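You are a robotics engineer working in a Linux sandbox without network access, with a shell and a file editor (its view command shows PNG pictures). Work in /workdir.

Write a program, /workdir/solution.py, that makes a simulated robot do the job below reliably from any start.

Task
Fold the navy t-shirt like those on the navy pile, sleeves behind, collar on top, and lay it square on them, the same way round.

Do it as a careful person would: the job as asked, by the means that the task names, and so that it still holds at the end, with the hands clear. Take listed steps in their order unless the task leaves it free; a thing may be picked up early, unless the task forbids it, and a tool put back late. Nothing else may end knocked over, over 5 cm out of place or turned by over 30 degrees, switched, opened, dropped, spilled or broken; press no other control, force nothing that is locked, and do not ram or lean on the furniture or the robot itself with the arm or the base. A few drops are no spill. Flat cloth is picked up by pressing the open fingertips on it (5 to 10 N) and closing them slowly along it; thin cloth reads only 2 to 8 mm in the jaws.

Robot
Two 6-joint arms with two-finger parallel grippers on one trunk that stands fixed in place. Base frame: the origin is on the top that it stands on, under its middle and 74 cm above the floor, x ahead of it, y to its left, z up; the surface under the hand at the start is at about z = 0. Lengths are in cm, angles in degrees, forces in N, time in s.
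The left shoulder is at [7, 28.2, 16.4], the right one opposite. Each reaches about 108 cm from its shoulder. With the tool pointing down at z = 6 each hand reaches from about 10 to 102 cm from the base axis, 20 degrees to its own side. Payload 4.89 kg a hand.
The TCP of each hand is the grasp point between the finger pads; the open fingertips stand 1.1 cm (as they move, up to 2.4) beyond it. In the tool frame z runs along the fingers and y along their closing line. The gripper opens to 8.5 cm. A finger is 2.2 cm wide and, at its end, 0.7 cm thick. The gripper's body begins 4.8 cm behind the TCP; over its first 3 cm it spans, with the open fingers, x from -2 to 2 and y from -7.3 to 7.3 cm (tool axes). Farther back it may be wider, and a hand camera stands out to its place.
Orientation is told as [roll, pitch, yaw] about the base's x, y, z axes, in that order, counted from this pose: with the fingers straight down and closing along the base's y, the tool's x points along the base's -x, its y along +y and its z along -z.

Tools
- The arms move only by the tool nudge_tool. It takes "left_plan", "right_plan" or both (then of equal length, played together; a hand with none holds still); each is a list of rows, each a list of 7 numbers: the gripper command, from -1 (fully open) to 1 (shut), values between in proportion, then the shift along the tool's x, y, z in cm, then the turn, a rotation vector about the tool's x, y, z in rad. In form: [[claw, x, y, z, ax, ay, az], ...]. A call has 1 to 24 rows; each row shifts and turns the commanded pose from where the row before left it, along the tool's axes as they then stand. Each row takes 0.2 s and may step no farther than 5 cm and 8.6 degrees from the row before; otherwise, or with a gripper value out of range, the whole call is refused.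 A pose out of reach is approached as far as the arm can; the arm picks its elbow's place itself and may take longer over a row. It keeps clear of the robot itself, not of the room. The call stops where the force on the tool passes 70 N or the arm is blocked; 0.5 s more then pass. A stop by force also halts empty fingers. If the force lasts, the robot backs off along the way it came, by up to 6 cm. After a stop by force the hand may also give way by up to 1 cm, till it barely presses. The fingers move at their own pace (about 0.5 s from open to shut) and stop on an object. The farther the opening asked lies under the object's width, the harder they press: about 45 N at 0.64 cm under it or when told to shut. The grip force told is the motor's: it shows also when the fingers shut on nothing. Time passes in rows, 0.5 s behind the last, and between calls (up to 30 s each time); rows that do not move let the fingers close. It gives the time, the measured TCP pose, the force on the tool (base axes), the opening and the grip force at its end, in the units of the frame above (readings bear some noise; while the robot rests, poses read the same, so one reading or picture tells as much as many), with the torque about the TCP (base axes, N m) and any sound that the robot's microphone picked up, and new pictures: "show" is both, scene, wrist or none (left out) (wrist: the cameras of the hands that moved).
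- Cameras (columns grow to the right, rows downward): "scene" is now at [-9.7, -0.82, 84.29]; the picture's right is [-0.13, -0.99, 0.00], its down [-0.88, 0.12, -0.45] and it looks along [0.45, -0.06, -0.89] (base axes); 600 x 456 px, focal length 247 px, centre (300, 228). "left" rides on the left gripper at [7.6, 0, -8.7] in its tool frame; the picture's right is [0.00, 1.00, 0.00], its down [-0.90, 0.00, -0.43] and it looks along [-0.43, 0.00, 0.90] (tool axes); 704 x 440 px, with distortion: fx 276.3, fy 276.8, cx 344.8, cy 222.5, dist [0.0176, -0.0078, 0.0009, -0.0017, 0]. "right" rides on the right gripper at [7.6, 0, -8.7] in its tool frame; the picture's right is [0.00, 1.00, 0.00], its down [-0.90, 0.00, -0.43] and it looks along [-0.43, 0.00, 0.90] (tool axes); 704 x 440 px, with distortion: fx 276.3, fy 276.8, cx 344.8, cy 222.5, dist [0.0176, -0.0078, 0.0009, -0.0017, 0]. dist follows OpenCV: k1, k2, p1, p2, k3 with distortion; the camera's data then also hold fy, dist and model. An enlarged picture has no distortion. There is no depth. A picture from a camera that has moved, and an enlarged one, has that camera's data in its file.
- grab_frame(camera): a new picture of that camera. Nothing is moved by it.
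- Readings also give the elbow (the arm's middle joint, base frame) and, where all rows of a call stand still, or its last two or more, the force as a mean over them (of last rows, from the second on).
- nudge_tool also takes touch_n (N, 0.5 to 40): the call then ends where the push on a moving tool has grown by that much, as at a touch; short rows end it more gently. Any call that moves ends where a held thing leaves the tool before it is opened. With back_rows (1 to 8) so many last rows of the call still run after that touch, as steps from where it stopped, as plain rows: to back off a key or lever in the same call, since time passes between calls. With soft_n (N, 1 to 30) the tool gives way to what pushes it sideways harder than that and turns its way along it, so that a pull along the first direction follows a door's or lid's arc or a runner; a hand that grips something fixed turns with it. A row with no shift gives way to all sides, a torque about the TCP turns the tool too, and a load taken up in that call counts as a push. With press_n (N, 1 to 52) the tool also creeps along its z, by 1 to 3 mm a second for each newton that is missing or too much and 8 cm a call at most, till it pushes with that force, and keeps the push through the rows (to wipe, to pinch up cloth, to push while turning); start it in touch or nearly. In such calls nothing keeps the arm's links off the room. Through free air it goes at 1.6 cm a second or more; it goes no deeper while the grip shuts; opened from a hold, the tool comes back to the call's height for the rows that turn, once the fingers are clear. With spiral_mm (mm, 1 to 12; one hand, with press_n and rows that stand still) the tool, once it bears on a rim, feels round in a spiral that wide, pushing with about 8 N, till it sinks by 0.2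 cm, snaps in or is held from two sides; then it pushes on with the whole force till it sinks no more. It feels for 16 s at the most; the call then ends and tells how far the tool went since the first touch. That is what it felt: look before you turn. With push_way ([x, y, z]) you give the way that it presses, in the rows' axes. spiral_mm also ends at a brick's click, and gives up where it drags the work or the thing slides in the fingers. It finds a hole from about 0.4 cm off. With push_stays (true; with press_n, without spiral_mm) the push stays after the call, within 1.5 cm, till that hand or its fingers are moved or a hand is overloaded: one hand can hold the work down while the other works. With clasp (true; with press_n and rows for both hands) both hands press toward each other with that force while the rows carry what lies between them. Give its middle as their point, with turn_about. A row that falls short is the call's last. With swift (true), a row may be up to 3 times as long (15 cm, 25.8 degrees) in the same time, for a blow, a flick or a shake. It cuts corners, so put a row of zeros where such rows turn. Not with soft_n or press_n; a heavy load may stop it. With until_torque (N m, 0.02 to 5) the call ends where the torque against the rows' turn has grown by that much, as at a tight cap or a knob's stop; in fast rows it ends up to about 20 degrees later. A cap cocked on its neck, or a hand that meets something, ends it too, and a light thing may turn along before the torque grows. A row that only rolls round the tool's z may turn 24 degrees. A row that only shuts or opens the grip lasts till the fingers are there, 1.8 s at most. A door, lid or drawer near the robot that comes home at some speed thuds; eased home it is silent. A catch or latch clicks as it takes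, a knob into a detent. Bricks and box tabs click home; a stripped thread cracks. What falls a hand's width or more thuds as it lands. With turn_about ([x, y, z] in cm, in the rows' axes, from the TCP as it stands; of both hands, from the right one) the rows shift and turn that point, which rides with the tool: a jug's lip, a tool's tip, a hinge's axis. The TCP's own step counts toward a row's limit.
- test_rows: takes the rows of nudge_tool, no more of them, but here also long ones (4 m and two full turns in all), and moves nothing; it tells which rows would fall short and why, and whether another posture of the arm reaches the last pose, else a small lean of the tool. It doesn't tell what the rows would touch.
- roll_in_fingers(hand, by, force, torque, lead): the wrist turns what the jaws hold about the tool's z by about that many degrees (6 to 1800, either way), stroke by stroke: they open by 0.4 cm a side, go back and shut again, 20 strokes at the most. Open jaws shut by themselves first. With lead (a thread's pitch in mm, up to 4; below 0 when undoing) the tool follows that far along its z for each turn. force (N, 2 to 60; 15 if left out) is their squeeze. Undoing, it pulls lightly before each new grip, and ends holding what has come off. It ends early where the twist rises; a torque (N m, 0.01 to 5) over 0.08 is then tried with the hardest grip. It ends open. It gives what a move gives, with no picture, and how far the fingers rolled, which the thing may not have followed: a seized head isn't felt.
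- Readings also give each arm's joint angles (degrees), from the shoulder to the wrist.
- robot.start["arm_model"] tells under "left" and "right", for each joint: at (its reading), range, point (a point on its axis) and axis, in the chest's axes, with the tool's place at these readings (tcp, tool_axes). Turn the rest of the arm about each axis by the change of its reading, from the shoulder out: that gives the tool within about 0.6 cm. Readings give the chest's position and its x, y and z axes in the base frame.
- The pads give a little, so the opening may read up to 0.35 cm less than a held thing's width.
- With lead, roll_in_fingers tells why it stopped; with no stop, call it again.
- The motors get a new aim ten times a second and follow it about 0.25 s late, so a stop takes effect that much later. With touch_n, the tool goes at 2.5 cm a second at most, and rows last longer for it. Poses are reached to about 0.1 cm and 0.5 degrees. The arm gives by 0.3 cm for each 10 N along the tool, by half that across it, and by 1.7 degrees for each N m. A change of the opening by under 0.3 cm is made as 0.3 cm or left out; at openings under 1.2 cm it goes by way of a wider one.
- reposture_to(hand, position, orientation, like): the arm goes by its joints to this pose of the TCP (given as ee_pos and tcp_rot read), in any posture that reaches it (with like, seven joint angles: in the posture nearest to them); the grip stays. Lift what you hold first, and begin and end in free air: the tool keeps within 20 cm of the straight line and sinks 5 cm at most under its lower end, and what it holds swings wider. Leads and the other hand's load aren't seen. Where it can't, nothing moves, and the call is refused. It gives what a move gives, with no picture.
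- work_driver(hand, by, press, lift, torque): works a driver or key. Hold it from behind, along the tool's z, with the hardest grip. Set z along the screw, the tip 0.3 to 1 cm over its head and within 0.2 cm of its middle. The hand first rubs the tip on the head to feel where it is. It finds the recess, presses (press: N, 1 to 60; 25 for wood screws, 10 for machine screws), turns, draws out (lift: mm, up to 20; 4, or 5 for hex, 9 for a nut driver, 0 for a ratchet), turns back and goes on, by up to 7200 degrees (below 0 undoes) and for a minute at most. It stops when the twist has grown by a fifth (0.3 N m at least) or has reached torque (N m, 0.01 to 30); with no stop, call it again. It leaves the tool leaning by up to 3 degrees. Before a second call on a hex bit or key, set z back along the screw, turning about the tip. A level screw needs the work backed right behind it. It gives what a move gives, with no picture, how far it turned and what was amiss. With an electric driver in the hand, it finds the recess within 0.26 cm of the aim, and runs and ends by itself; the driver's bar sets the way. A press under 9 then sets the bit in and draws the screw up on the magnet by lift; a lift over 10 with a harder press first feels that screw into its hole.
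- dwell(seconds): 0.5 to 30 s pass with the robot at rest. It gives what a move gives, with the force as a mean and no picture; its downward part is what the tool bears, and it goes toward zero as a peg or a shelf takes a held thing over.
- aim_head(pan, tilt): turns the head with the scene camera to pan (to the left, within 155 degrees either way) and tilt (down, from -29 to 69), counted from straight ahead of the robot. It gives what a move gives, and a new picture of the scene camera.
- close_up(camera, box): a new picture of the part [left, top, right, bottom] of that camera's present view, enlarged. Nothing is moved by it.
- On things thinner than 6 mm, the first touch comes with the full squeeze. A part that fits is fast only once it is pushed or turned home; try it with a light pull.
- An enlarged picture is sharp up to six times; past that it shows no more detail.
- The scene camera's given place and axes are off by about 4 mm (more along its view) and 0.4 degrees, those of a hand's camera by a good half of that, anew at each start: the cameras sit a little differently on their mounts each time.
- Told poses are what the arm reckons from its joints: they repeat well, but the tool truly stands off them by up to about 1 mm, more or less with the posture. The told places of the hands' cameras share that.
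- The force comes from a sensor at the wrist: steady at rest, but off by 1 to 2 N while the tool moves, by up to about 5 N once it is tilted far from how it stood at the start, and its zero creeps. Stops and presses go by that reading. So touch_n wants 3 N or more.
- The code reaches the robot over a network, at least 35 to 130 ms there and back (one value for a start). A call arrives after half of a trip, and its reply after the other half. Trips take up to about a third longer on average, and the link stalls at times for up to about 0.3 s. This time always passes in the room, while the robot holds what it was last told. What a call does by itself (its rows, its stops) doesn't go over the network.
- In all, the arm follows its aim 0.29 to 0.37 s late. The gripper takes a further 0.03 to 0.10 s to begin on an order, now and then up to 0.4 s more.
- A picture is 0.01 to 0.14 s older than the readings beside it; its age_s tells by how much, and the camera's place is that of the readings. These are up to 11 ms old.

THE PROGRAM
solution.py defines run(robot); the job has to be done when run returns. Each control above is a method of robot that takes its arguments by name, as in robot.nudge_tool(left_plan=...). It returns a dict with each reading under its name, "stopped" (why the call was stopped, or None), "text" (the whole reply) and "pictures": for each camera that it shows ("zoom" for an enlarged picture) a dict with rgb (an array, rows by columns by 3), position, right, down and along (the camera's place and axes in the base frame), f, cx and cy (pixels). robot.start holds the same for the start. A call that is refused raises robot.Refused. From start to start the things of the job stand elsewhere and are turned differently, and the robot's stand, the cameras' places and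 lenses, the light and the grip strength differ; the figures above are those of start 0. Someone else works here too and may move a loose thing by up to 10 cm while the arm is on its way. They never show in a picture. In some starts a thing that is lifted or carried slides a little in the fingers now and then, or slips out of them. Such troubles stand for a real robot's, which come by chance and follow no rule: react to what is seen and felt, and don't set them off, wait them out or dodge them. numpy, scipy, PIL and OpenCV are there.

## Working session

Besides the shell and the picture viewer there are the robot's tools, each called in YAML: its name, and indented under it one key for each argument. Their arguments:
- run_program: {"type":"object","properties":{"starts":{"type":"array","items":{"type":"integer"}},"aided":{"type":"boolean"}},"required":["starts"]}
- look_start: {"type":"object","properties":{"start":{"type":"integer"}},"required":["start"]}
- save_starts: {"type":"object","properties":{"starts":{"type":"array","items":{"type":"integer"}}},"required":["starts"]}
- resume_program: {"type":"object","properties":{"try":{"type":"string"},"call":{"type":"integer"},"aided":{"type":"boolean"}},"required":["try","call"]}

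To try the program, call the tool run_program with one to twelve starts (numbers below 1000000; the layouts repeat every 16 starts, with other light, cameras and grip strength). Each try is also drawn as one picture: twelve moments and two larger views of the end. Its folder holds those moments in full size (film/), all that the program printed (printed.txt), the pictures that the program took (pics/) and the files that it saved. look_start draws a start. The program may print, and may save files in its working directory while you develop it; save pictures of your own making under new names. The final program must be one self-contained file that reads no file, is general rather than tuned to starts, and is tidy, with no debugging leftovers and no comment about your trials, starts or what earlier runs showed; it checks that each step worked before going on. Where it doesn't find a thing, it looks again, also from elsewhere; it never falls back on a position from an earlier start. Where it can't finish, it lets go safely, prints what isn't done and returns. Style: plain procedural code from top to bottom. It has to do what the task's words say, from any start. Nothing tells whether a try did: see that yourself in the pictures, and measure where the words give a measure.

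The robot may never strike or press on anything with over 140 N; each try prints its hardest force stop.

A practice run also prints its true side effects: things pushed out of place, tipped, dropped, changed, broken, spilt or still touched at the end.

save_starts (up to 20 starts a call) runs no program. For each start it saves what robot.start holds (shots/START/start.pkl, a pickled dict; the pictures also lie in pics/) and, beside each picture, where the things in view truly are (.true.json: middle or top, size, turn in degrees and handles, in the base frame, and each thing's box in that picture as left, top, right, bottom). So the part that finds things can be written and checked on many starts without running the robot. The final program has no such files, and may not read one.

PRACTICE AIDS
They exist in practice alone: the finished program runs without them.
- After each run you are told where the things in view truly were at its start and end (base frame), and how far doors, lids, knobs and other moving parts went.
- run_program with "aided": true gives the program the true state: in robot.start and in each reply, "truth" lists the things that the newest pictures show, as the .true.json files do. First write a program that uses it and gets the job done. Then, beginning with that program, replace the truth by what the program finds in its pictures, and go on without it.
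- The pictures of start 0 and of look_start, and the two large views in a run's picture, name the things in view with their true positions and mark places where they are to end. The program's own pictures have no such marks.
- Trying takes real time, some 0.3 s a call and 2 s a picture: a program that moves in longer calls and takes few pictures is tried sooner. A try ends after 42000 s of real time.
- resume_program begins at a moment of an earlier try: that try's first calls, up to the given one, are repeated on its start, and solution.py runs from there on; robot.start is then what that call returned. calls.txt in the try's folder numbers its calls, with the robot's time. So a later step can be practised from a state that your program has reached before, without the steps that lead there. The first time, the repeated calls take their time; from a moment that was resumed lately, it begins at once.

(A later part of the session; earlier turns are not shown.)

View /workdir/work/v.png

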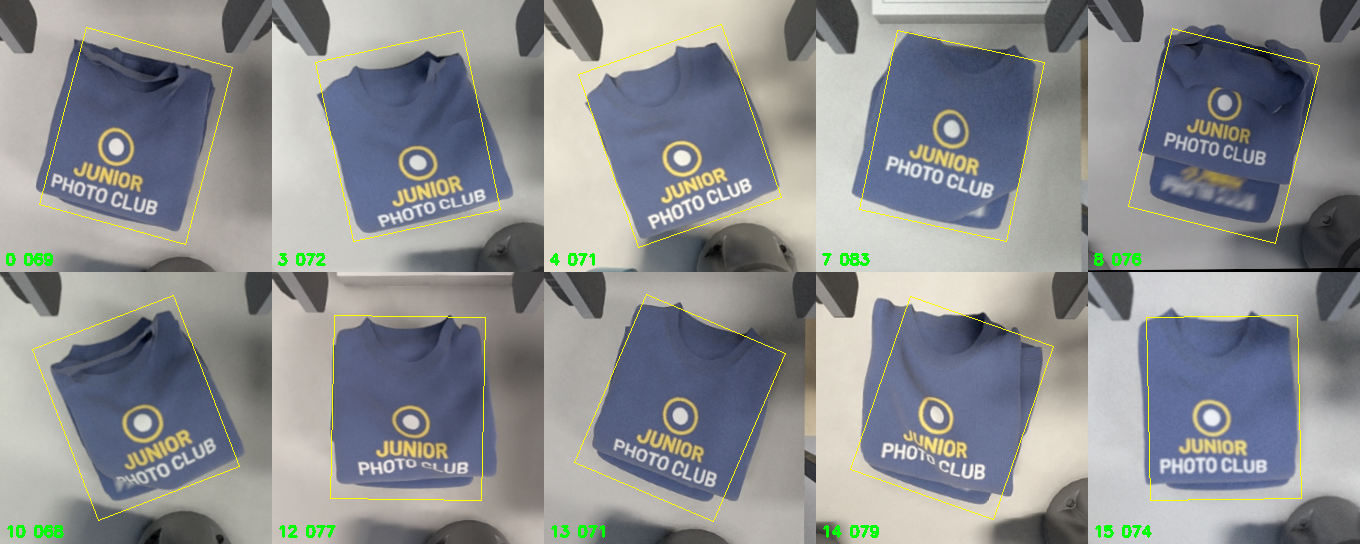

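```bash
cd /workdir && for n in 5 9; do echo == $n; tail -n 12 runs/016_start$n/log.txt | cut -c1-220; cat runs/016_start$n/printed.txt | tail -5; ls runs/016_start$n/pics | tail -3; done
```

```text
== 5
over t=36.1 w=0.36,0.31 z=3.37,3.38 
spread t=40.1 w=5.8,5.85 z=2.92,2.58 
flaps [-2.  -1.2]
TRUE strip {'centre': [37.8, -5.8, 0.6], 'corners': [[57.0, 2.6, 0.9], [15.2, 3.1, 1.3], [14.9, -14.0, 1.3], [57.3, -15.4, 0.9]], 'own_corners': [[15.2, -7.2, 1.1], [15.8, -1.8, 1.5], [48.7, -9.3, 1.6], [49.6, -0.1, 1.2]
hem [48.1 -6.   0. ] -0.8 18.3 16.7 44.2
wrong left 0.0
wrong right 0.0
pinch t=51.8 w=0.39,0.45 z=2.83,2.79 
over t=55.5 w=0.39,0.36 z=3.74,3.79 
spread t=59.5 w=5.85,5.88 z=3.29,3.4 
TRUE packet {'centre': [45.9, -6.0, 1.1], 'corners': [[37.0, 3.5, 1.7], [36.1, -14.9, 1.7], [56.9, -15.6, 0.6], [56.9, 2.6, 0.6]], 'own_corners': [[55.7, -8.8, 0.4], [55.5, -2.8, 0.9], [48.7, -9.4, 1.3], [49.7, -0.1, 1.0
shape [47.5 -6.2  0. ] -1.4 23.3 19.2 [10.48 11.47] 0.898
043_left.png
043_right.json
043_right.png
== 9
spread t=37.5 w=5.8,5.8 z=2.96,2.7 
flaps [-1.7 -0.7]
TRUE strip {'centre': [37.8, 14.3, 0.7], 'corners': [[56.7, 23.6, 0.5], [15.1, 22.0, 0.5], [15.1, 4.3, 0.2], [58.0, 6.2, 0.2]], 'own_corners': [[14.9, 10.4, 2.0], [15.7, 17.6, 1.4], [49.1, 11.6, 1.6], [49.1, 20.4, 1.5]],
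hem [48.1 14.7  0. ] 0.0 18.9 17.0 44.1
   no: left hand would fall short: row 3 (row 3: the arm would meet the robot's body; short by 0.9 cm and 0.0 degrees; another posture of the arm reaches the last pose)
wrong left 0.0
wrong right 0.0
pinch t=47.9 w=0.4,0.4 z=3.0,2.77 
over t=51.5 w=0.44,0.4 z=3.78,3.85 
spread t=55.4 w=5.84,5.84 z=3.39,3.12 
TRUE packet {'centre': [47.1, 14.7, 1.2], 'corners': [[56.9, 23.7, 0.2], [37.5, 23.0, 1.5], [38.1, 5.2, 1.5], [57.6, 5.5, 0.6]], 'own_corners': [[58.5, 12.0, 0.5], [57.8, 19.6, 0.8], [49.7, 11.6, 1.3], [49.9, 20.7, 0.9]]
shape [48.6 14.5  0. ] 3.6 22.4 19.4 [ 9.89 11.  ] 0.905
045_left.png
045_right.json
045_right.png
```

```bash
cd /workdir && for n in 5 9; do ls -l --time-style=full-iso runs/016_start$n/log.txt; done; ls -l --time-style=full-iso runs/016_start{0,3,4,7,8}/log.txt; tail -n 22 runs/016_start8/log.txt | cut -c1-200; ls runs/016_start8/pics/*.png | tail -n 28 | xargs -n1 basename | tr '\n' ' '; cat work/seq.py work/crop.py work/cat.py
```

```text
-rw-r--r-- 1 agent agent 1811 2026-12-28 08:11:55.507924698 +0000 runs/016_start5/log.txt
-rw-r--r-- 1 agent agent 2382 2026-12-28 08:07:16.348048347 +0000 runs/016_start9/log.txt
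-rw-r--r-- 1 agent agent 2799 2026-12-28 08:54:03.855430512 +0000 runs/016_start0/log.txt
-rw-r--r-- 1 agent agent 3627 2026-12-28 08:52:03.564853451 +0000 runs/016_start3/log.txt
-rw-r--r-- 1 agent agent 3016 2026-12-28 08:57:00.445744969 +0000 runs/016_start4/log.txt
-rw-r--r-- 1 agent agent 3006 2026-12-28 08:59:42.758461074 +0000 runs/016_start7/log.txt
-rw-r--r-- 1 agent agent 3577 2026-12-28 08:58:51.488870656 +0000 runs/016_start8/log.txt
shape [46.7 11.4  0. ] 179.2 23.3 19.9 [11.34 10.71] 0.911
TRUE spun {'centre': [48.0, 11.7, 1.1], 'corners': [[57.5, 20.9, 1.1], [37.5, 21.7, 0.9], [36.5, 3.1, 0.4], [57.9, 2.3, 2.2]], 'own_corners': [[38.9, 16.7, 0.8], [39.0, 7.8, 0.9], [45.1, 15.5, 1.4], [
shape [ 23.5 -22.7   0. ] -13.4 22.0 18.4 [10.32 10.8 ] 0.913
scene pile [ 22.8 -22.3   0. ] -13.8 22.7 18.1
shape [46.7 11.4  0. ] 179.2 23.3 19.9 [11.34 10.71] 0.911
neck [ 4.4 -5.6] -0.1
end pose 0
wrong left 0.0
wrong right 0.0
pinch t=83.1 w=0.89,0.76 z=2.86,2.78 
behind left [0.0, 0.0, 0.0, 0.0, 0.0, 0.0]
behind right [0.6, 0.6, 0.0, 0.0, 0.0, 0.0]
hang t=87.5 w=0.84,0.76 z=29.11,29.17 
scene pile [ 22.8 -22.3   0. ] -13.8 22.7 17.8
end pose 0
laid t=95.9 w=0.84,0.76 z=9.94,9.93 
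spread t=100.2 w=5.8,5.83 z=9.53,9.58 
shape [ 25.2 -22.7   0. ] 164.1 22.9 19.9 [10.38 10.34] 0.86
height 8.3 print 39.7
final 177.4 1.6 1.5
TRUE end {'centre': [28.2, -23.3, 7.2], 'corners': [[21.4, -11.8, 7.8], [17.5, -30.4, 8.5], [34.8, -33.8, 2.7], [38.7, -16.9, 1.9]], 'own_corners': [[38.5, -21.7, 4.1], [36.3, -29.0, 4.6], [30.6, -19.
Not done: the t-shirt does not lie square on the pile
010_right.png 020_left.png 020_right.png 022_left.png 022_right.png 032_left.png 032_right.png 035_left.png 035_right.png 045_left.png 045_right.png 053_left.png 053_right.png 054_right.png 056_scene.png 058_left.png 058_right.png 062_left.png 062_right.png 063_left.png 063_right.png 065_scene.png 067_left.png 067_right.png 068_left.png 068_right.png 075_right.png 076_right.png "seq.py run tag cams box scale cols starts: pictures counted back from the 'hang' picture"
import sys,glob,subprocess
run,idx,cams,box,sc,cols=sys.argv[1:7]; fs=[]
for n in sys.argv[7:]:
    for i in idx.split(','):
        for cam in cams.split(','):
            L=sorted(glob.glob(f'runs/{run}_start{n}/pics/*_left.png'))
            fs.append(L[int(i)].replace('_left','_'+cam))
subprocess.run(['python3','work/crop.py',cols,box,sc]+fs)
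import sys,cv2,numpy as np
cols=int(sys.argv[1]); x0,y0,x1,y1=map(int,sys.argv[2].split(',')); sc=float(sys.argv[3]); ims=[]
for f in sys.argv[4:]:
    im=cv2.imread(f)
    if im is None: continue
    im=cv2.resize(im[y0:y1,x0:x1],None,fx=sc,fy=sc,interpolation=cv2.INTER_CUBIC if sc>1 else cv2.INTER_AREA)
    im=(255*(im/255.)**0.7).astype(np.uint8)
    cv2.putText(im,f.split('/')[1].replace('start','')+' '+f.split('/')[-1][:-4],(5,14),0,0.5,(0,255,255),1); ims.append(im)
ims+=[ims[0]*0]*(-len(ims)%cols)
cv2.imwrite('work/v.png',np.vstack([np.hstack(ims[i:i+cols]) for i in range(0,len(ims),cols)]))
import sys,cv2,numpy as np
out=sys.argv[1]; cols=int(sys.argv[2]); W=int(sys.argv[3]); fs=sys.argv[4:]
ims=[]
for f in fs:
    im=cv2.imread(f); h,w=im.shape[:2]
    im=cv2.resize(im,(W,int(h*W/w)),interpolation=cv2.INTER_AREA if W<w else cv2.INTER_CUBIC)
    im=(255*(im/255.)**0.75).astype(np.uint8)
    cv2.putText(im,f.split('/')[-1][:-4],(5,18),0,0.6,(0,255,255),2); ims.append(im)
rows=[]
for i in range(0,len(ims),cols):
    r=ims[i:i+cols]; H=max(x.shape[0] for x in r)
    r=[np.pad(x,((0,H-x.shape[0]),(0,0),(0,0))) for x in r]+[np.zeros((H,W,3),np.uint8)]*(cols-len(r))
    rows.append(np.hstack(r))
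cv2.imwrite(out,np.vstack(rows))
```

View /workdir/runs/016_start8/film.png

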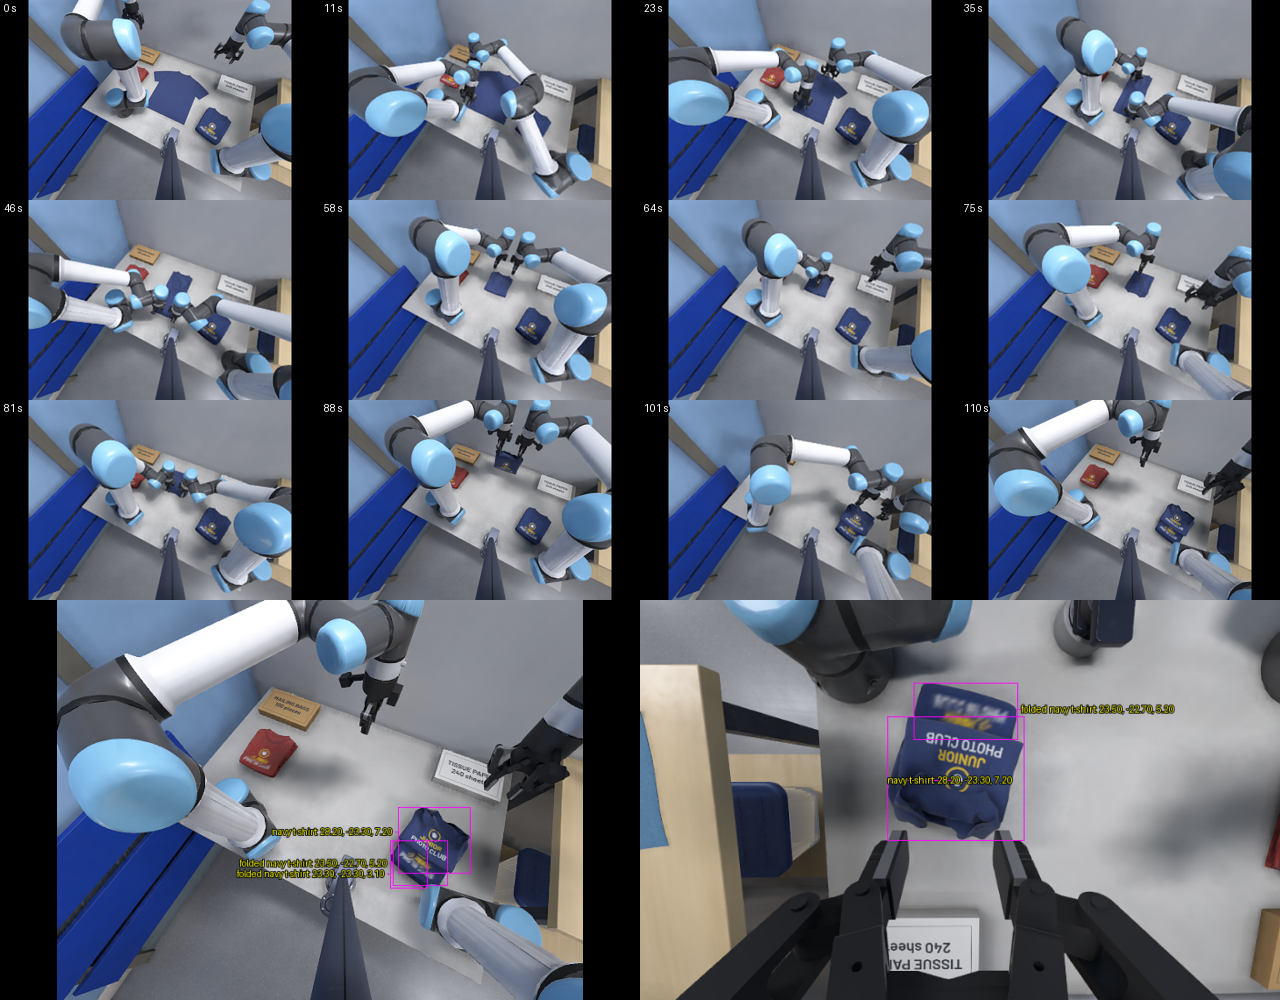

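```bash
cd /workdir && f=""; for n in 8 13 15; do L=$(ls runs/016_start$n/pics/*_left.png | tail -n 4); for x in $L; do f="$f $x"; done; for x in $L; do f="$f ${x/_left/_right}"; done; done; python3 work/crop.py 4 90,60,620,440 0.66 $f
```

```text
(no output)
```

View /workdir/work/v.png

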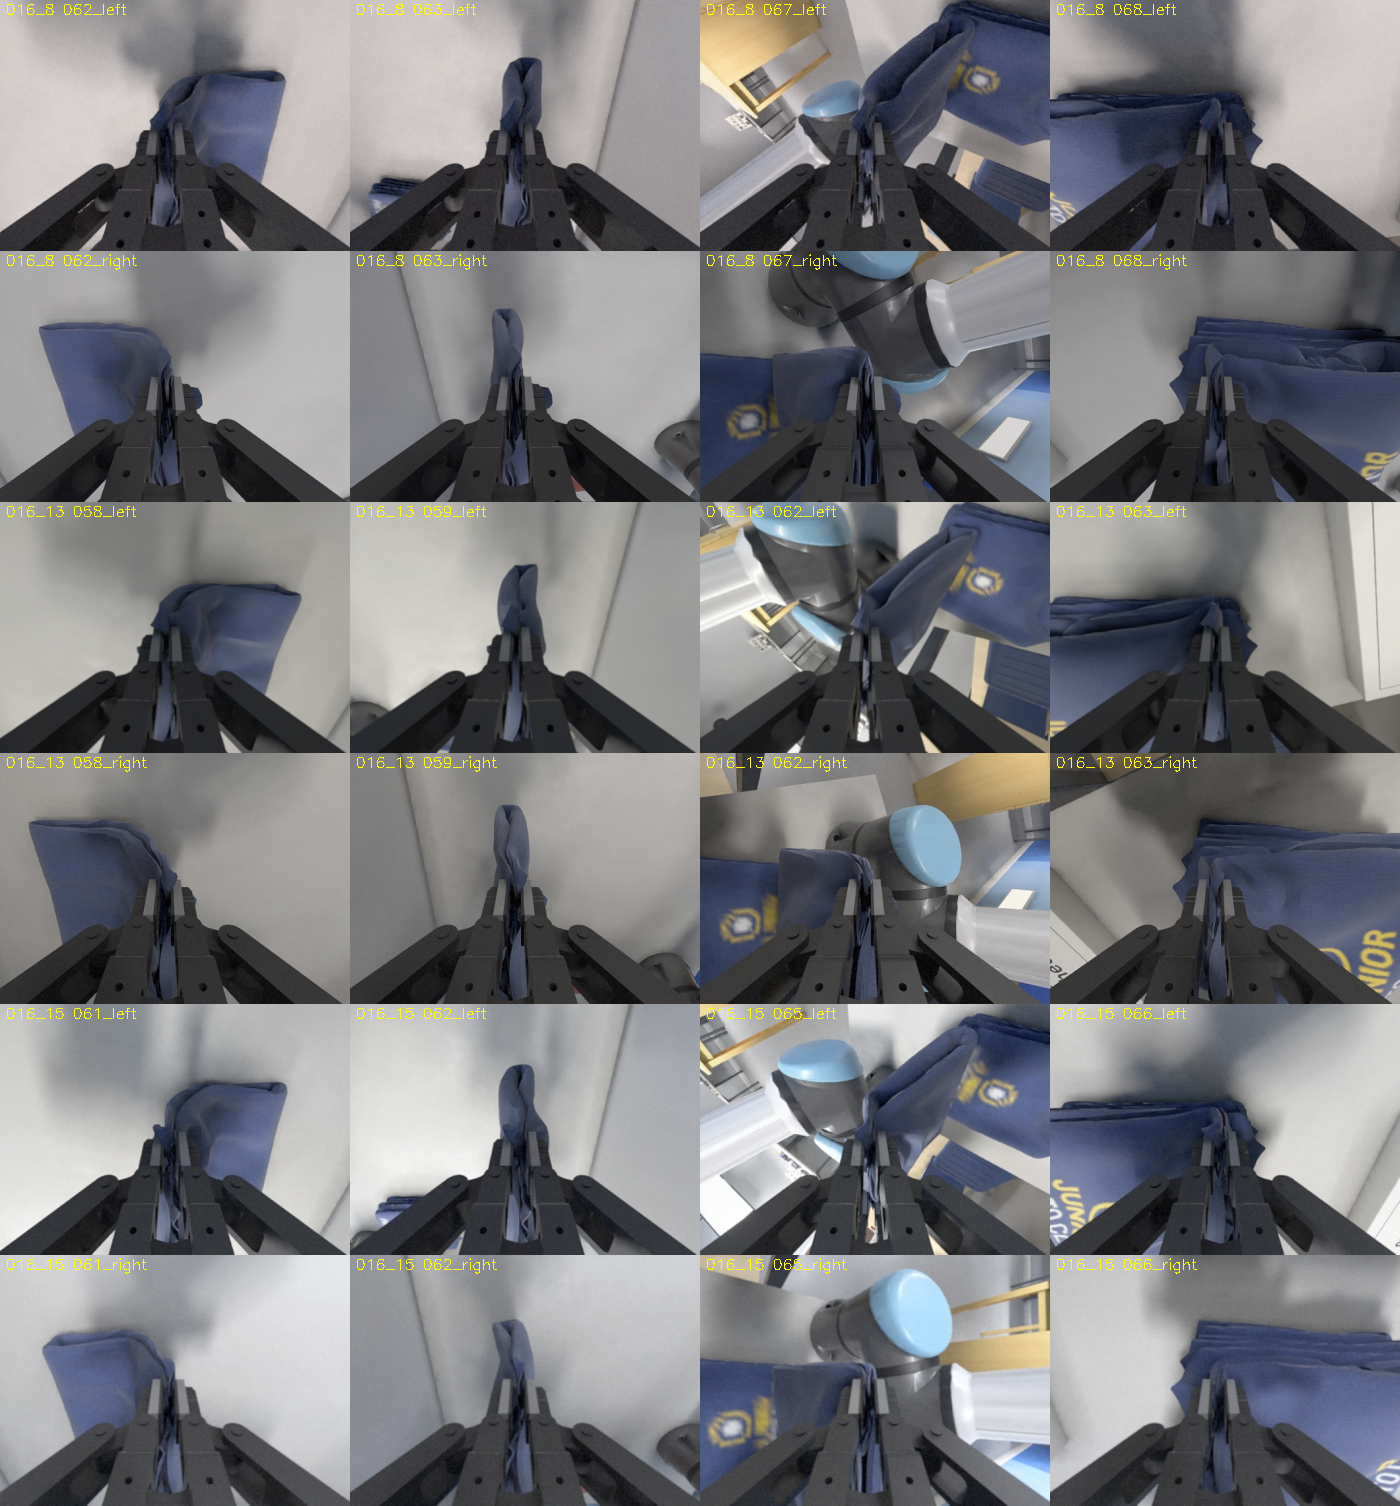

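```bash
cd /workdir && cat work/pk.py; cat work/ps.py; grep -h "TRUE spun\|TRUE packet\|^neck" runs/016_start{7,10,12,15}/log.txt | sed "s/'corners.*'own_corners'/own/" | cut -c1-220; f=""; for n in 7 10; do L=$(ls runs/016_start$n/pics/*_left.png | tail -n 5); for x in $L; do f="$f $x"; done; for x in $L; do f="$f ${x/_left/_right}"; done; done; python3 work/crop.py 5 120,60,590,440 0.64 $f
```

```text
"pk.py run kind index box cols starts...: rectified views of the index-th picture of that camera"
import sys,glob; sys.path.insert(0,'work')
from top import *
run,cam,idx,box,cols=sys.argv[1:6]; x0,x1,y0,y1,z,s=map(float,box.split(',')); cols=int(cols); ims=[]
for n in sys.argv[6:]:
    fs=sorted(glob.glob(f'runs/{run}_start{n}/pics/*_{cam}.png'))
    for i in idx.split(','):
        if not -len(fs)<=int(i)<len(fs): continue
        f=fs[int(i)]; im=top(load(f),x0,x1,y0,y1,z,s); cv2.putText(im,f'{n} '+f.split('/')[-1][:3],(25,im.shape[0]-8),0,.5,(0,255,0),2); ims.append(im)
ims+=[ims[0]*0]*(-len(ims)%cols)
cv2.imwrite('work/v.png',np.vstack([np.hstack(ims[i:i+cols]) for i in range(0,len(ims),cols)]))
"ps.py run idxs cols starts: left-camera pictures rectified about the shirt; idx counted from the end"
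import sys,glob; sys.path.insert(0,'work')
from top import *
Y0={1:12,3:12,6:12,8:12,9:12,14:12,15:12,4:7,12:7,0:2,2:2,7:2,10:2,13:2,11:-3,5:-8}
run,idx,x0,x1,s,cols=sys.argv[1:7]; cols=int(cols); ims=[]
for i in idx.split(','):
  for n in sys.argv[7:]:
    fs=sorted(glob.glob(f'runs/{run}_start{n}/pics/*_left.png')); y=Y0[int(n)%16]-0.5
    if not -len(fs)<=int(i)<len(fs): continue
    f=fs[int(i)]; im=top(load(f),float(x0),float(x1),y-13,y+13,1,float(s),False)
    g=im.astype(np.float32); im=np.clip((g/np.percentile(g,45)*0.45)**1.3*330,0,255).astype(np.uint8) if 0 else (255*(g/255)**0.8).astype(np.uint8)
    cv2.putText(im,f'{n} '+f.split('/')[-1][:3],(5,im.shape[0]-8),0,.5,(0,255,0),2); ims.append(im)
ims+=[ims[0]*0]*(-len(ims)%cols)
cv2.imwrite('work/v.png',np.vstack([np.hstack(ims[i:i+cols]) for i in range(0,len(ims),cols)]))
TRUE packet {'centre': [46.0, 2.9, 1.1], own: [[56.2, -0.6, 0.9], [54.8, 6.6, 1.7], [50.1, -1.8, 0.5], [50.0, 8.1, 0.9]], 'neck': [58.2, 3.9, 0.2], 'top_z': 4.9}
TRUE spun {'centre': [48.4, 1.4, 1.1], own: [[38.5, 5.5, 0.8], [39.5, -1.5, 1.5], [44.7, 6.4, 0.5], [44.2, -3.5, 0.9]], 'neck': [36.4, 1.0, 0.2], 'top_z': 4.1}
neck [ 5.3 -5. ] 3.0
neck [ 5.  -4.8] 6.3
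TRUE packet {'centre': [46.5, 2.8, 1.1], own: [[55.7, -0.9, 1.8], [55.6, 6.8, 0.8], [49.7, -0.3, 1.5], [50.2, 8.9, 1.0]], 'neck': [58.7, 2.5, 0.2], 'top_z': 3.6}
TRUE spun {'centre': [49.6, 2.1, 1.1], own: [[40.5, 6.0, 1.6], [40.6, -1.5, 0.7], [46.4, 5.3, 1.6], [45.8, -3.9, 1.0]], 'neck': [37.5, 2.5, 0.2], 'top_z': 3.6}
neck [ 4.4 -5.8] 2.0
TRUE packet {'centre': [45.9, 7.9, 1.1], own: [[54.3, 4.8, 0.9], [55.1, 11.7, 0.7], [49.1, 4.5, 1.2], [49.9, 12.7, 1.3]], 'neck': [58.2, 7.7, 0.2], 'top_z': 3.8}
TRUE spun {'centre': [48.6, 6.8, 1.1], own: [[40.2, 9.7, 0.9], [39.6, 3.0, 0.7], [45.3, 10.3, 1.3], [44.8, 2.0, 1.3]], 'neck': [36.5, 6.6, 0.2], 'top_z': 3.7}
neck [ 5.  -5.4] 2.2
TRUE packet {'centre': [46.3, 13.3, 1.1], own: [[55.9, 10.6, 0.9], [55.5, 17.4, 1.0], [49.2, 9.6, 1.2], [50.5, 18.5, 0.9]], 'neck': [58.2, 13.2, 0.2], 'top_z': 3.6}
TRUE spun {'centre': [49.4, 12.5, 1.1], own: [[40.0, 15.4, 0.7], [40.2, 8.7, 0.8], [46.5, 16.4, 1.1], [45.1, 7.4, 0.9]], 'neck': [37.6, 12.6, 0.2], 'top_z': 3.7}
neck [ 4.8 -5.6] 2.6
```

View /workdir/work/v.png

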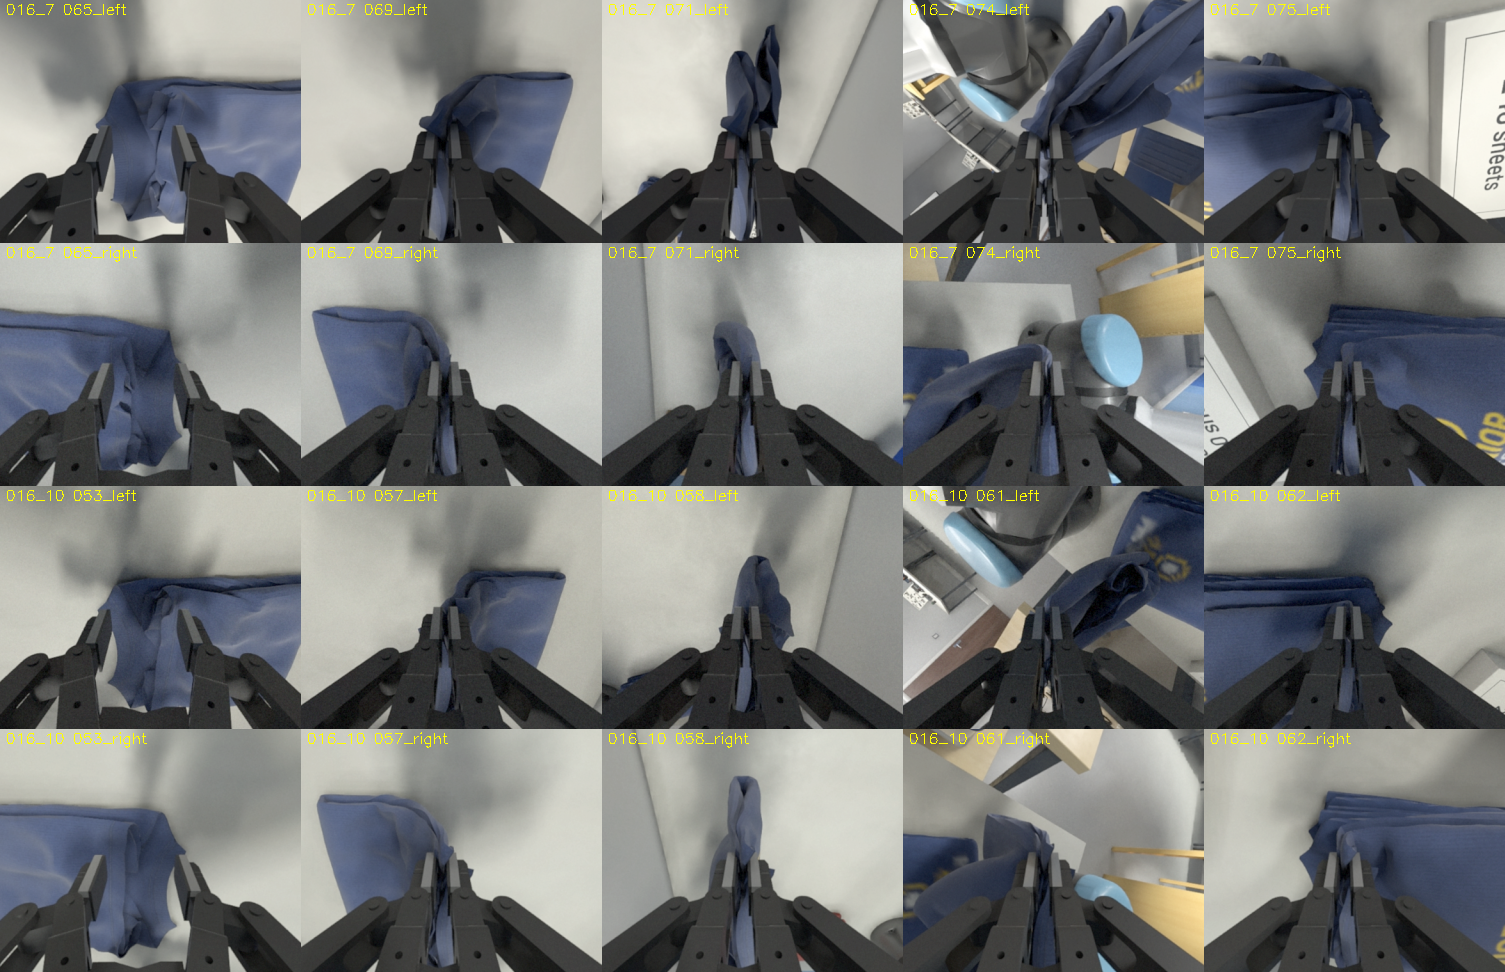

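```bash
cd /workdir && for f in work/e3.py work/e4.py work/e5.py work/e6.py; do echo "== $f"; grep -n "^def \|VARIANTS\|^ *[0-9]*: *dict\|#" $f | cut -c1-170 | head -40; done; grep -n "^def \|\"\"\"" work/steps_012.py | tail -32 | cut -c1-160
```

```text
== work/e3.py
1:def run(robot):
== work/e4.py
2:def yaw_for(b):
6:def run(robot):
11:              13: dict(hem="diag", p=3.0, w=3.5, sp=2.5), 16: dict(hem="diag", p=2.2, w=3.0, sp=1.5, h=1.3),
12:              18: dict(roll=35, h=1.6), 23: dict(tilt=25), 26: dict(hem="anti", tilt=25, slv="mid"),
13:              29: dict(roll=-15, h=1.2), 32: dict(p=1.1, w=2.0), 34: dict(hem="x", tilt=25, sp=3.0)}[no])
== work/e5.py
2:def short(t):
5:def run(robot):
== work/e6.py
5:def W():
7:def check(tag, **legs):
13:def thin(path, k=2):
16:def turn_over(G, n, w, V, tag, pre=None, force=6):
46:def look(h, x, y, z=17, other=None, show="wrist"):
52:def run(robot):
56:def job(robot):
61:              2: dict(al=10, sf=3, s0=90, p=4, w=5), 18: dict(al=10, rg=15, pf=10, te=35, hp=4, hw=5, rate=23), 34: dict(one="fold", dn=0.4, hv=6),
62:              7: dict(he=41.5, pw=5.5, rg=15, sf=12, p=3.5, w=4.5), 23: dict(he=43.7, al=15, te=20, dn=0.4, hv=8), 39: dict(one="side", p=4, w=5, dn=0.4),
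63:              10: dict(al=8, rg=27, pf=10, s0=90, sf=8, hp=2.5, hw=3.5), 26: dict(pf=12, pw=3.5, te=35, rate=8, hv=5), 13: dict(al=20, pw=5.5, rg=15, te=50, s0=45, p=3
99:    # spin
155:def single(V, C, a, U, Wd):
79:    """Press the open fingertips on the cloth and close them, the inner finger keeping its place."""
91:def holding():
95:def let_go():
96:    """Open both hands a little and lift them straight up."""
100:def corner_drop(frame):
101:    """How far the lowest corner of a leaning fingertip lies below its middle."""
105:def approach(grip, width):
106:    """Poses that set the open fingertips on the cloth, the inner one on the grip's pin."""
111:def brush_off(end, frame, onward, sink, width=1.8, length=5.0):
112:    """Poses that open the fingers and draw them on over the pinched edge, so that it lies down flat."""
118:def arc(grip, rows):
119:    """Poses that carry a pinched edge over to the grip's end."""
130:def fold_over(choices, width, rows, sink, length=5.0):
131:    """Pinch an edge with both hands and lay it over, by the first choice of grips that is in reach."""
147:def roll(hand, degrees, wait=0, **options):
148:    """Turn an open hand about the upright, to the left."""
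156:def pull_out(line, heading, shift):
157:    """Slide the spread shirt under the fingertips, leading with its shoulders."""
166:def slide(hands, shift, width, force):
167:    """Press open fingertips on the cloth, move them along and lift them."""
176:def side_corners(line, heading, side):
177:    """The hem's corner and the cuff's upper corner on one side of the shirt."""
182:def fold_side(line, heading, side, flaps):
183:    """Fold one side in with its sleeve; flaps tells how far the two corners lie outside the crease."""
202:def fold_hem(line, heading):
203:    """Fold the lower half of the strip up over the sleeves, its hem a little short of the shoulders."""
226:def spin(middle, heading):
227:    """Turn the folded shirt half round on the table under the open fingertips."""
236:def stack(line, pile):
237:    """Take the folded shirt by its shoulders, let it hang, and lay it chest up on the pile."""
277:def job():
319:def run(robot):
```

```bash
cd /workdir && sed -n 72,177p work/e6.py | cut -c1-230
```

```text
        b = -s * Y; G = {}
        for h, pin, hh in (("left", hc + 1.3 * X, 1.0), ("right", sc - 0.3 * X, 1.0 + 0.3 * (s < 0))):
            pin = pin + b * V["p"]; pin[2] = 0.35
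            G[h] = (pin, b, ori(0), ori(0), np.array([pin[0], 2 * (y0 + s * 9.6) - pin[1], hh]))
        if not DRY:
            turn_over(G, 11, V["w"], V, "side", pre=dict(left=[([34, 18, 16], ori(0), 4)], right=[([56, -2, 18], ori(0), 4)]) if s > 0 else None)
        go(left=[([hx + 9, y0 + 1, 12], ori(0), 8.5)], right=[([hx + 43, y0 - 2, 14], ori(0), 8.5)], show="wrist")
    if DRY:
        hx = max(hx, 15); nk = hx + 43.4; hxs = {1: hx, -1: hx}
    else:
        t = truth(); oc = np.array(t["own_corners"]); nk = t["neck"][0]
        P = navy_points(S["last"]["pictures"]["left"], 0.4, [hx + 10, y0])
        Q = P[P[:, 0] < hx + 8]; y0 = (Q[:, 1].min() + Q[:, 1].max()) / 2
        hxs = {s: Q[abs(Q[:, 1] - y0 - s * V["hv"]) < 1.1, 0].min() for s in (1, -1)}
        print("strip", y0, np.ptp(Q[:, 1]), hxs)
    G = {}
    for h, s in (("left", 1), ("right", -1)):
        R = upright(s * Y); R0 = RX(8) @ R if (y0 > 10 and s > 0) else R
        G[h] = (np.array([hxs[s] + V["hp"], y0 + s * V["hv"], 0.45]), X, R0, R, np.array([nk - 43.4 + V["he"] - V["hp"], y0 + s * V["hv"], 1.6]))
    turn_over(G, 15, V["hw"], V, "hem", pre=dict(left=[([28, y0 + 13, 14], ori(-45), 4)], right=[([40, y0 - 13, 14], ori(45), 4)]))
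    pic = look("left", nk - 10, y0, other=[50, y0 - 28, 22], show="both"); truth()
    C, a = np.array([nk - 10, y0, 0]), 0
    if not DRY:
        C, a, U, Wd = box_of(navy_points(pic, 0.8, C), 0); print("packet", C.round(1), round(a, 1), np.ptp(U).round(1), np.ptp(Wd).round(1))
    zo = 4 if DRY else 0
    if V["one"] and not DRY:
        return single(V, C, a, U, Wd)
    # spin
    y_start = 90 if V["s0"] == 0 else 180 - V["s0"] * (V["s0"] == 45) * 1.0
    y_start = {0: 90, 45: 45, 90: 0}[V["s0"]]
    R = ori(y_start + a)
    go(left=[(C + [0, 0, 8], R, 8.5), (C + [0, 0, 1.1 + 1.6 + zo], R, 8.5)]); 
    n = int(np.ceil((180 + a) / V["rate"])); d = np.radians(180 + a) / n
    rows = [[-1, 0, 0, 0, 0, 0, 0]] * 3 + [[-1, 0, 0, 0, 0, 0, d]] * n
    for i in range(0, len(rows), 24):
        note(robot.nudge_tool(left_plan=rows[i:i + 24], **({} if DRY else dict(press_n=V["sf"])), show="wrist"))
    print("spin", W(), S["last"]["left_tcp_rot"], S["last"]["left_joint angles"][-1])
    p, R = pose("left")
    go(left=[(p + 6 * UP, R)])
    go(left=[([C[0] + 4, C[1], 17], ori(-90), 8.5), (None, ori(0))], turn=8.5, show="both"); pic = S["last"]["pictures"]["left"]; truth()
    ends = {1: -10.4, -1: -10.4}; a = 0
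    if not DRY:
        C, a, U, Wd = box_of(navy_points(pic, 0.8, C), 0); print("packet", C.round(1), round(a, 1), np.ptp(U).round(1), np.ptp(Wd).round(1))
        ends = {s: U[abs(Wd - s * 7.2) < 1.1].min() for s in (1, -1)}; print(ends)
    e, nn = unit(a), unit(a + 90)
    cx, cy, pa = PILES[lay]; PC = np.array([cx, cy, 6.2]); pe, pn = unit(pa), unit(pa + 90)
    w = V["pw"]; app = {}; sw = {}; carry = {}; down = {}; off = {}
    L = 11.45 - (ends[1] + ends[-1]) / 2 + 0.8 - w if DRY else U.max() - (ends[1] + ends[-1]) / 2 + 0.8 - w
    for te, re in [(V["te"], V["rg"]), (V["te"], max(15, V["rg"])), (V["te"], 28), (V["te"] / 2, 28), (0, 28), (0, 36)]:
        for h, s in (("left", 1), ("right", -1)):
            Rg = about(nn, -V["al"]) @ about(e, -V["rg"]) @ upright(s * nn)
            sh = s * 7.2 - 0.6 * (V["rg"] > 0)
            c = C + (ends[s] - 0.8 + w / 2) * e + sh * nn + UP * (0.9 + 1.1 * np.sin(np.radians(V["rg"])) + zo)
            app[h] = [(C + s * 14 * nn - 5 * e + 15 * UP, about(UP, s * 30) @ upright(s * nn), w), (tcp(c + 4 * UP, Rg), Rg, w), (tcp(c, Rg), Rg, w)]
            sw[h] = e * w / 2
            pin = c + sw[h]
            Rh = lambda tau, rho: about(pn, tau) @ about(pe, -rho) @ upright(s * pn)
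            T = lambda u, z, R: (tcp(PC + (u - 11.45) * pe + sh * pn + z * UP, R), R)
            R1 = about(e, -V["rg"]) @ upright(s * nn)
            carry[h] = [(tcp(pin + 5 * UP + 1.5 * e, Rg), Rg), (tcp(pin + 12 * e + (L - 3) * UP, R1), R1), (tcp(pin + 12 * e + (L + 9) * UP, R1), R1),
                        T(9, L + 3.5, Rh(V["tau"] * .6, V["rho"])), T(0.3, L + 2.5, Rh(V["tau"], V["rho"]))]
            he = 1.6 + 1.1 * np.sin(np.radians(re)) + 0.5 * np.sin(np.radians(te))
            Re = Rh(te, re)
            down[h] = [T(0.8, L, Rh(V["tau"], V["rho"])), T(L * .45, L * .62, Rh(V["tau"], V["rho"])), T(L - 3, 5.5, Rh((V["tau"] + te) / 2, (V["rho"] + re) / 2)), T(L, he, Re)]
            p = down[h][-1][0]; cw = claw(2.2)
            off[h] = [(p + pe * 0.05, Re, 1.0), (p + pe * 0.3, Re, cw), (p + pe * 0.9, Re, cw)] + [(p + pe * k, Re, cw) for k in (2.2, 3.6, 5.0)] + [(p + pe * 6 + 2 * UP, Re, cw), (p + pe * 6 + 6 * UP, Re, cw)]
        good, _ = ok(**{h: app[h] + carry[h] + down[h] + thin(off[h], 4) for h in HANDS})
        if good: break
    print("end pose", te, re, good, "L", round(L, 1), "" if good else _[:200])
    if not good: raise Stop
    go(**app, show="wrist")
    if not DRY:
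        pinch(sw, w, force=V["pf"], show="wrist")
    S["claw"] = dict(left=1.0, right=1.0)
    print("grip", W())
    go(**{h: v[:3] for h, v in carry.items()}, step=3, show="both"); print("hang", W()); truth()
    if S["last"]["stopped"]: raise Stop
    go(**{h: v[3:] for h, v in carry.items()}, step=3, turn=6, show="both"); print("edge", W(), S["last"]["right_joint angles"]); truth()
    if S["last"]["stopped"]: raise Stop
    go(**down, step=2.5, show="both"); print("laid", W()); truth()
    play(off)
    go(left=[([cx + 12, cy + 34, 24], ori(0), 8.5)], right=[([cx + 9, cy, 24], ori(0), 8.5)], show="both"); print("end", W()); truth()

def single(V, C, a, U, Wd):
    h = "left"; w = 4.5
    b = {"collar": unit(a + 180), "fold": unit(a), "side": unit(a - 90)}[V["one"]]
    along = U * (b @ unit(a)) + Wd * (b @ unit(a + 90)); across = U * (b @ unit(a + 90)) - Wd * (b @ unit(a))
    edge = along[abs(across) < 1.1].min(); L = along.max() - edge - w + 0.8
    R0 = about(np.cross(UP, b), -8) @ (ori(a) if V["one"] == "side" else ori(a + 90))
    c = C + (edge - 0.8 + w / 2) * b + 0.9 * UP
    go(left=[(tcp(c + 6 * UP, R0), R0, w), (tcp(c, R0), R0, w)])
    pinch({h: b * w / 2}, w, force=8, show="wrist"); print("grip", W())
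    R1 = ori(a) if V["one"] == "side" else ori(a + 90)
    top = C * [1, 1, 0] + (L + 4) * UP
    go(left=[(tcp(c + 5 * UP + 3 * b, R0), R0), (tcp(top, R1), R1)], step=3, show="both"); print("hang", W()); truth()
    if S["last"]["stopped"]: raise Stop
    if V["one"] != "side":
        go(left=[(None, ori(0)), (None, ori(-90))], show="both"); R1 = ori(-90); b = unit(0) if V["one"] == "collar" else unit(180)
    else:
        b = unit(-90)
    N = np.array([42, C[1], 0]) - b * L / 2
    T = lambda u, z: (tcp(N + u * b + z * UP, R1), R1)
    go(left=[T(0, L + 2.5), T(0.8, L), T(L * .45, L * .62), T(L - 3, 5.5), T(L, 1.6)], step=2.5, show="both"); print("laid", W())
    p = pose(h)[0]; cw = claw(2.2)
    play({h: [(p + b * 0.05, R1, 1.0), (p + b * 0.3, R1, cw), (p + b * 0.9, R1, cw)] + [(p + b * k, R1, cw) for k in (2.2, 3.6, 5.0)] + [(p + b * 6 + 2 * UP, R1, cw), (p + b * 6 + 6 * UP, R1, cw)]})
    look("left", 42, C[1], show="both"); truth()
```

```bash
cd /workdir && ls runs/009_start34/pics/*.png | tail -n 12; tail -n 12 runs/009_start34/printed.txt | cut -c1-300; python3 work/crop.py 4 100,40,600,440 0.7 $(ls runs/009_start34/pics/*_left.png | tail -n 4) $(ls runs/009_start34/pics/*_scene.png | tail -n 4)
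```

```text
runs/009_start34/pics/024_left.png
runs/009_start34/pics/024_right.png
runs/009_start34/pics/024_scene.png
runs/009_start34/pics/026_left.png
runs/009_start34/pics/028_left.png
runs/009_start34/pics/028_scene.png
runs/009_start34/pics/029_left.png
runs/009_start34/pics/029_scene.png
runs/009_start34/pics/030_left.png
runs/009_start34/pics/030_scene.png
runs/009_start34/pics/032_left.png
runs/009_start34/pics/032_scene.png
```

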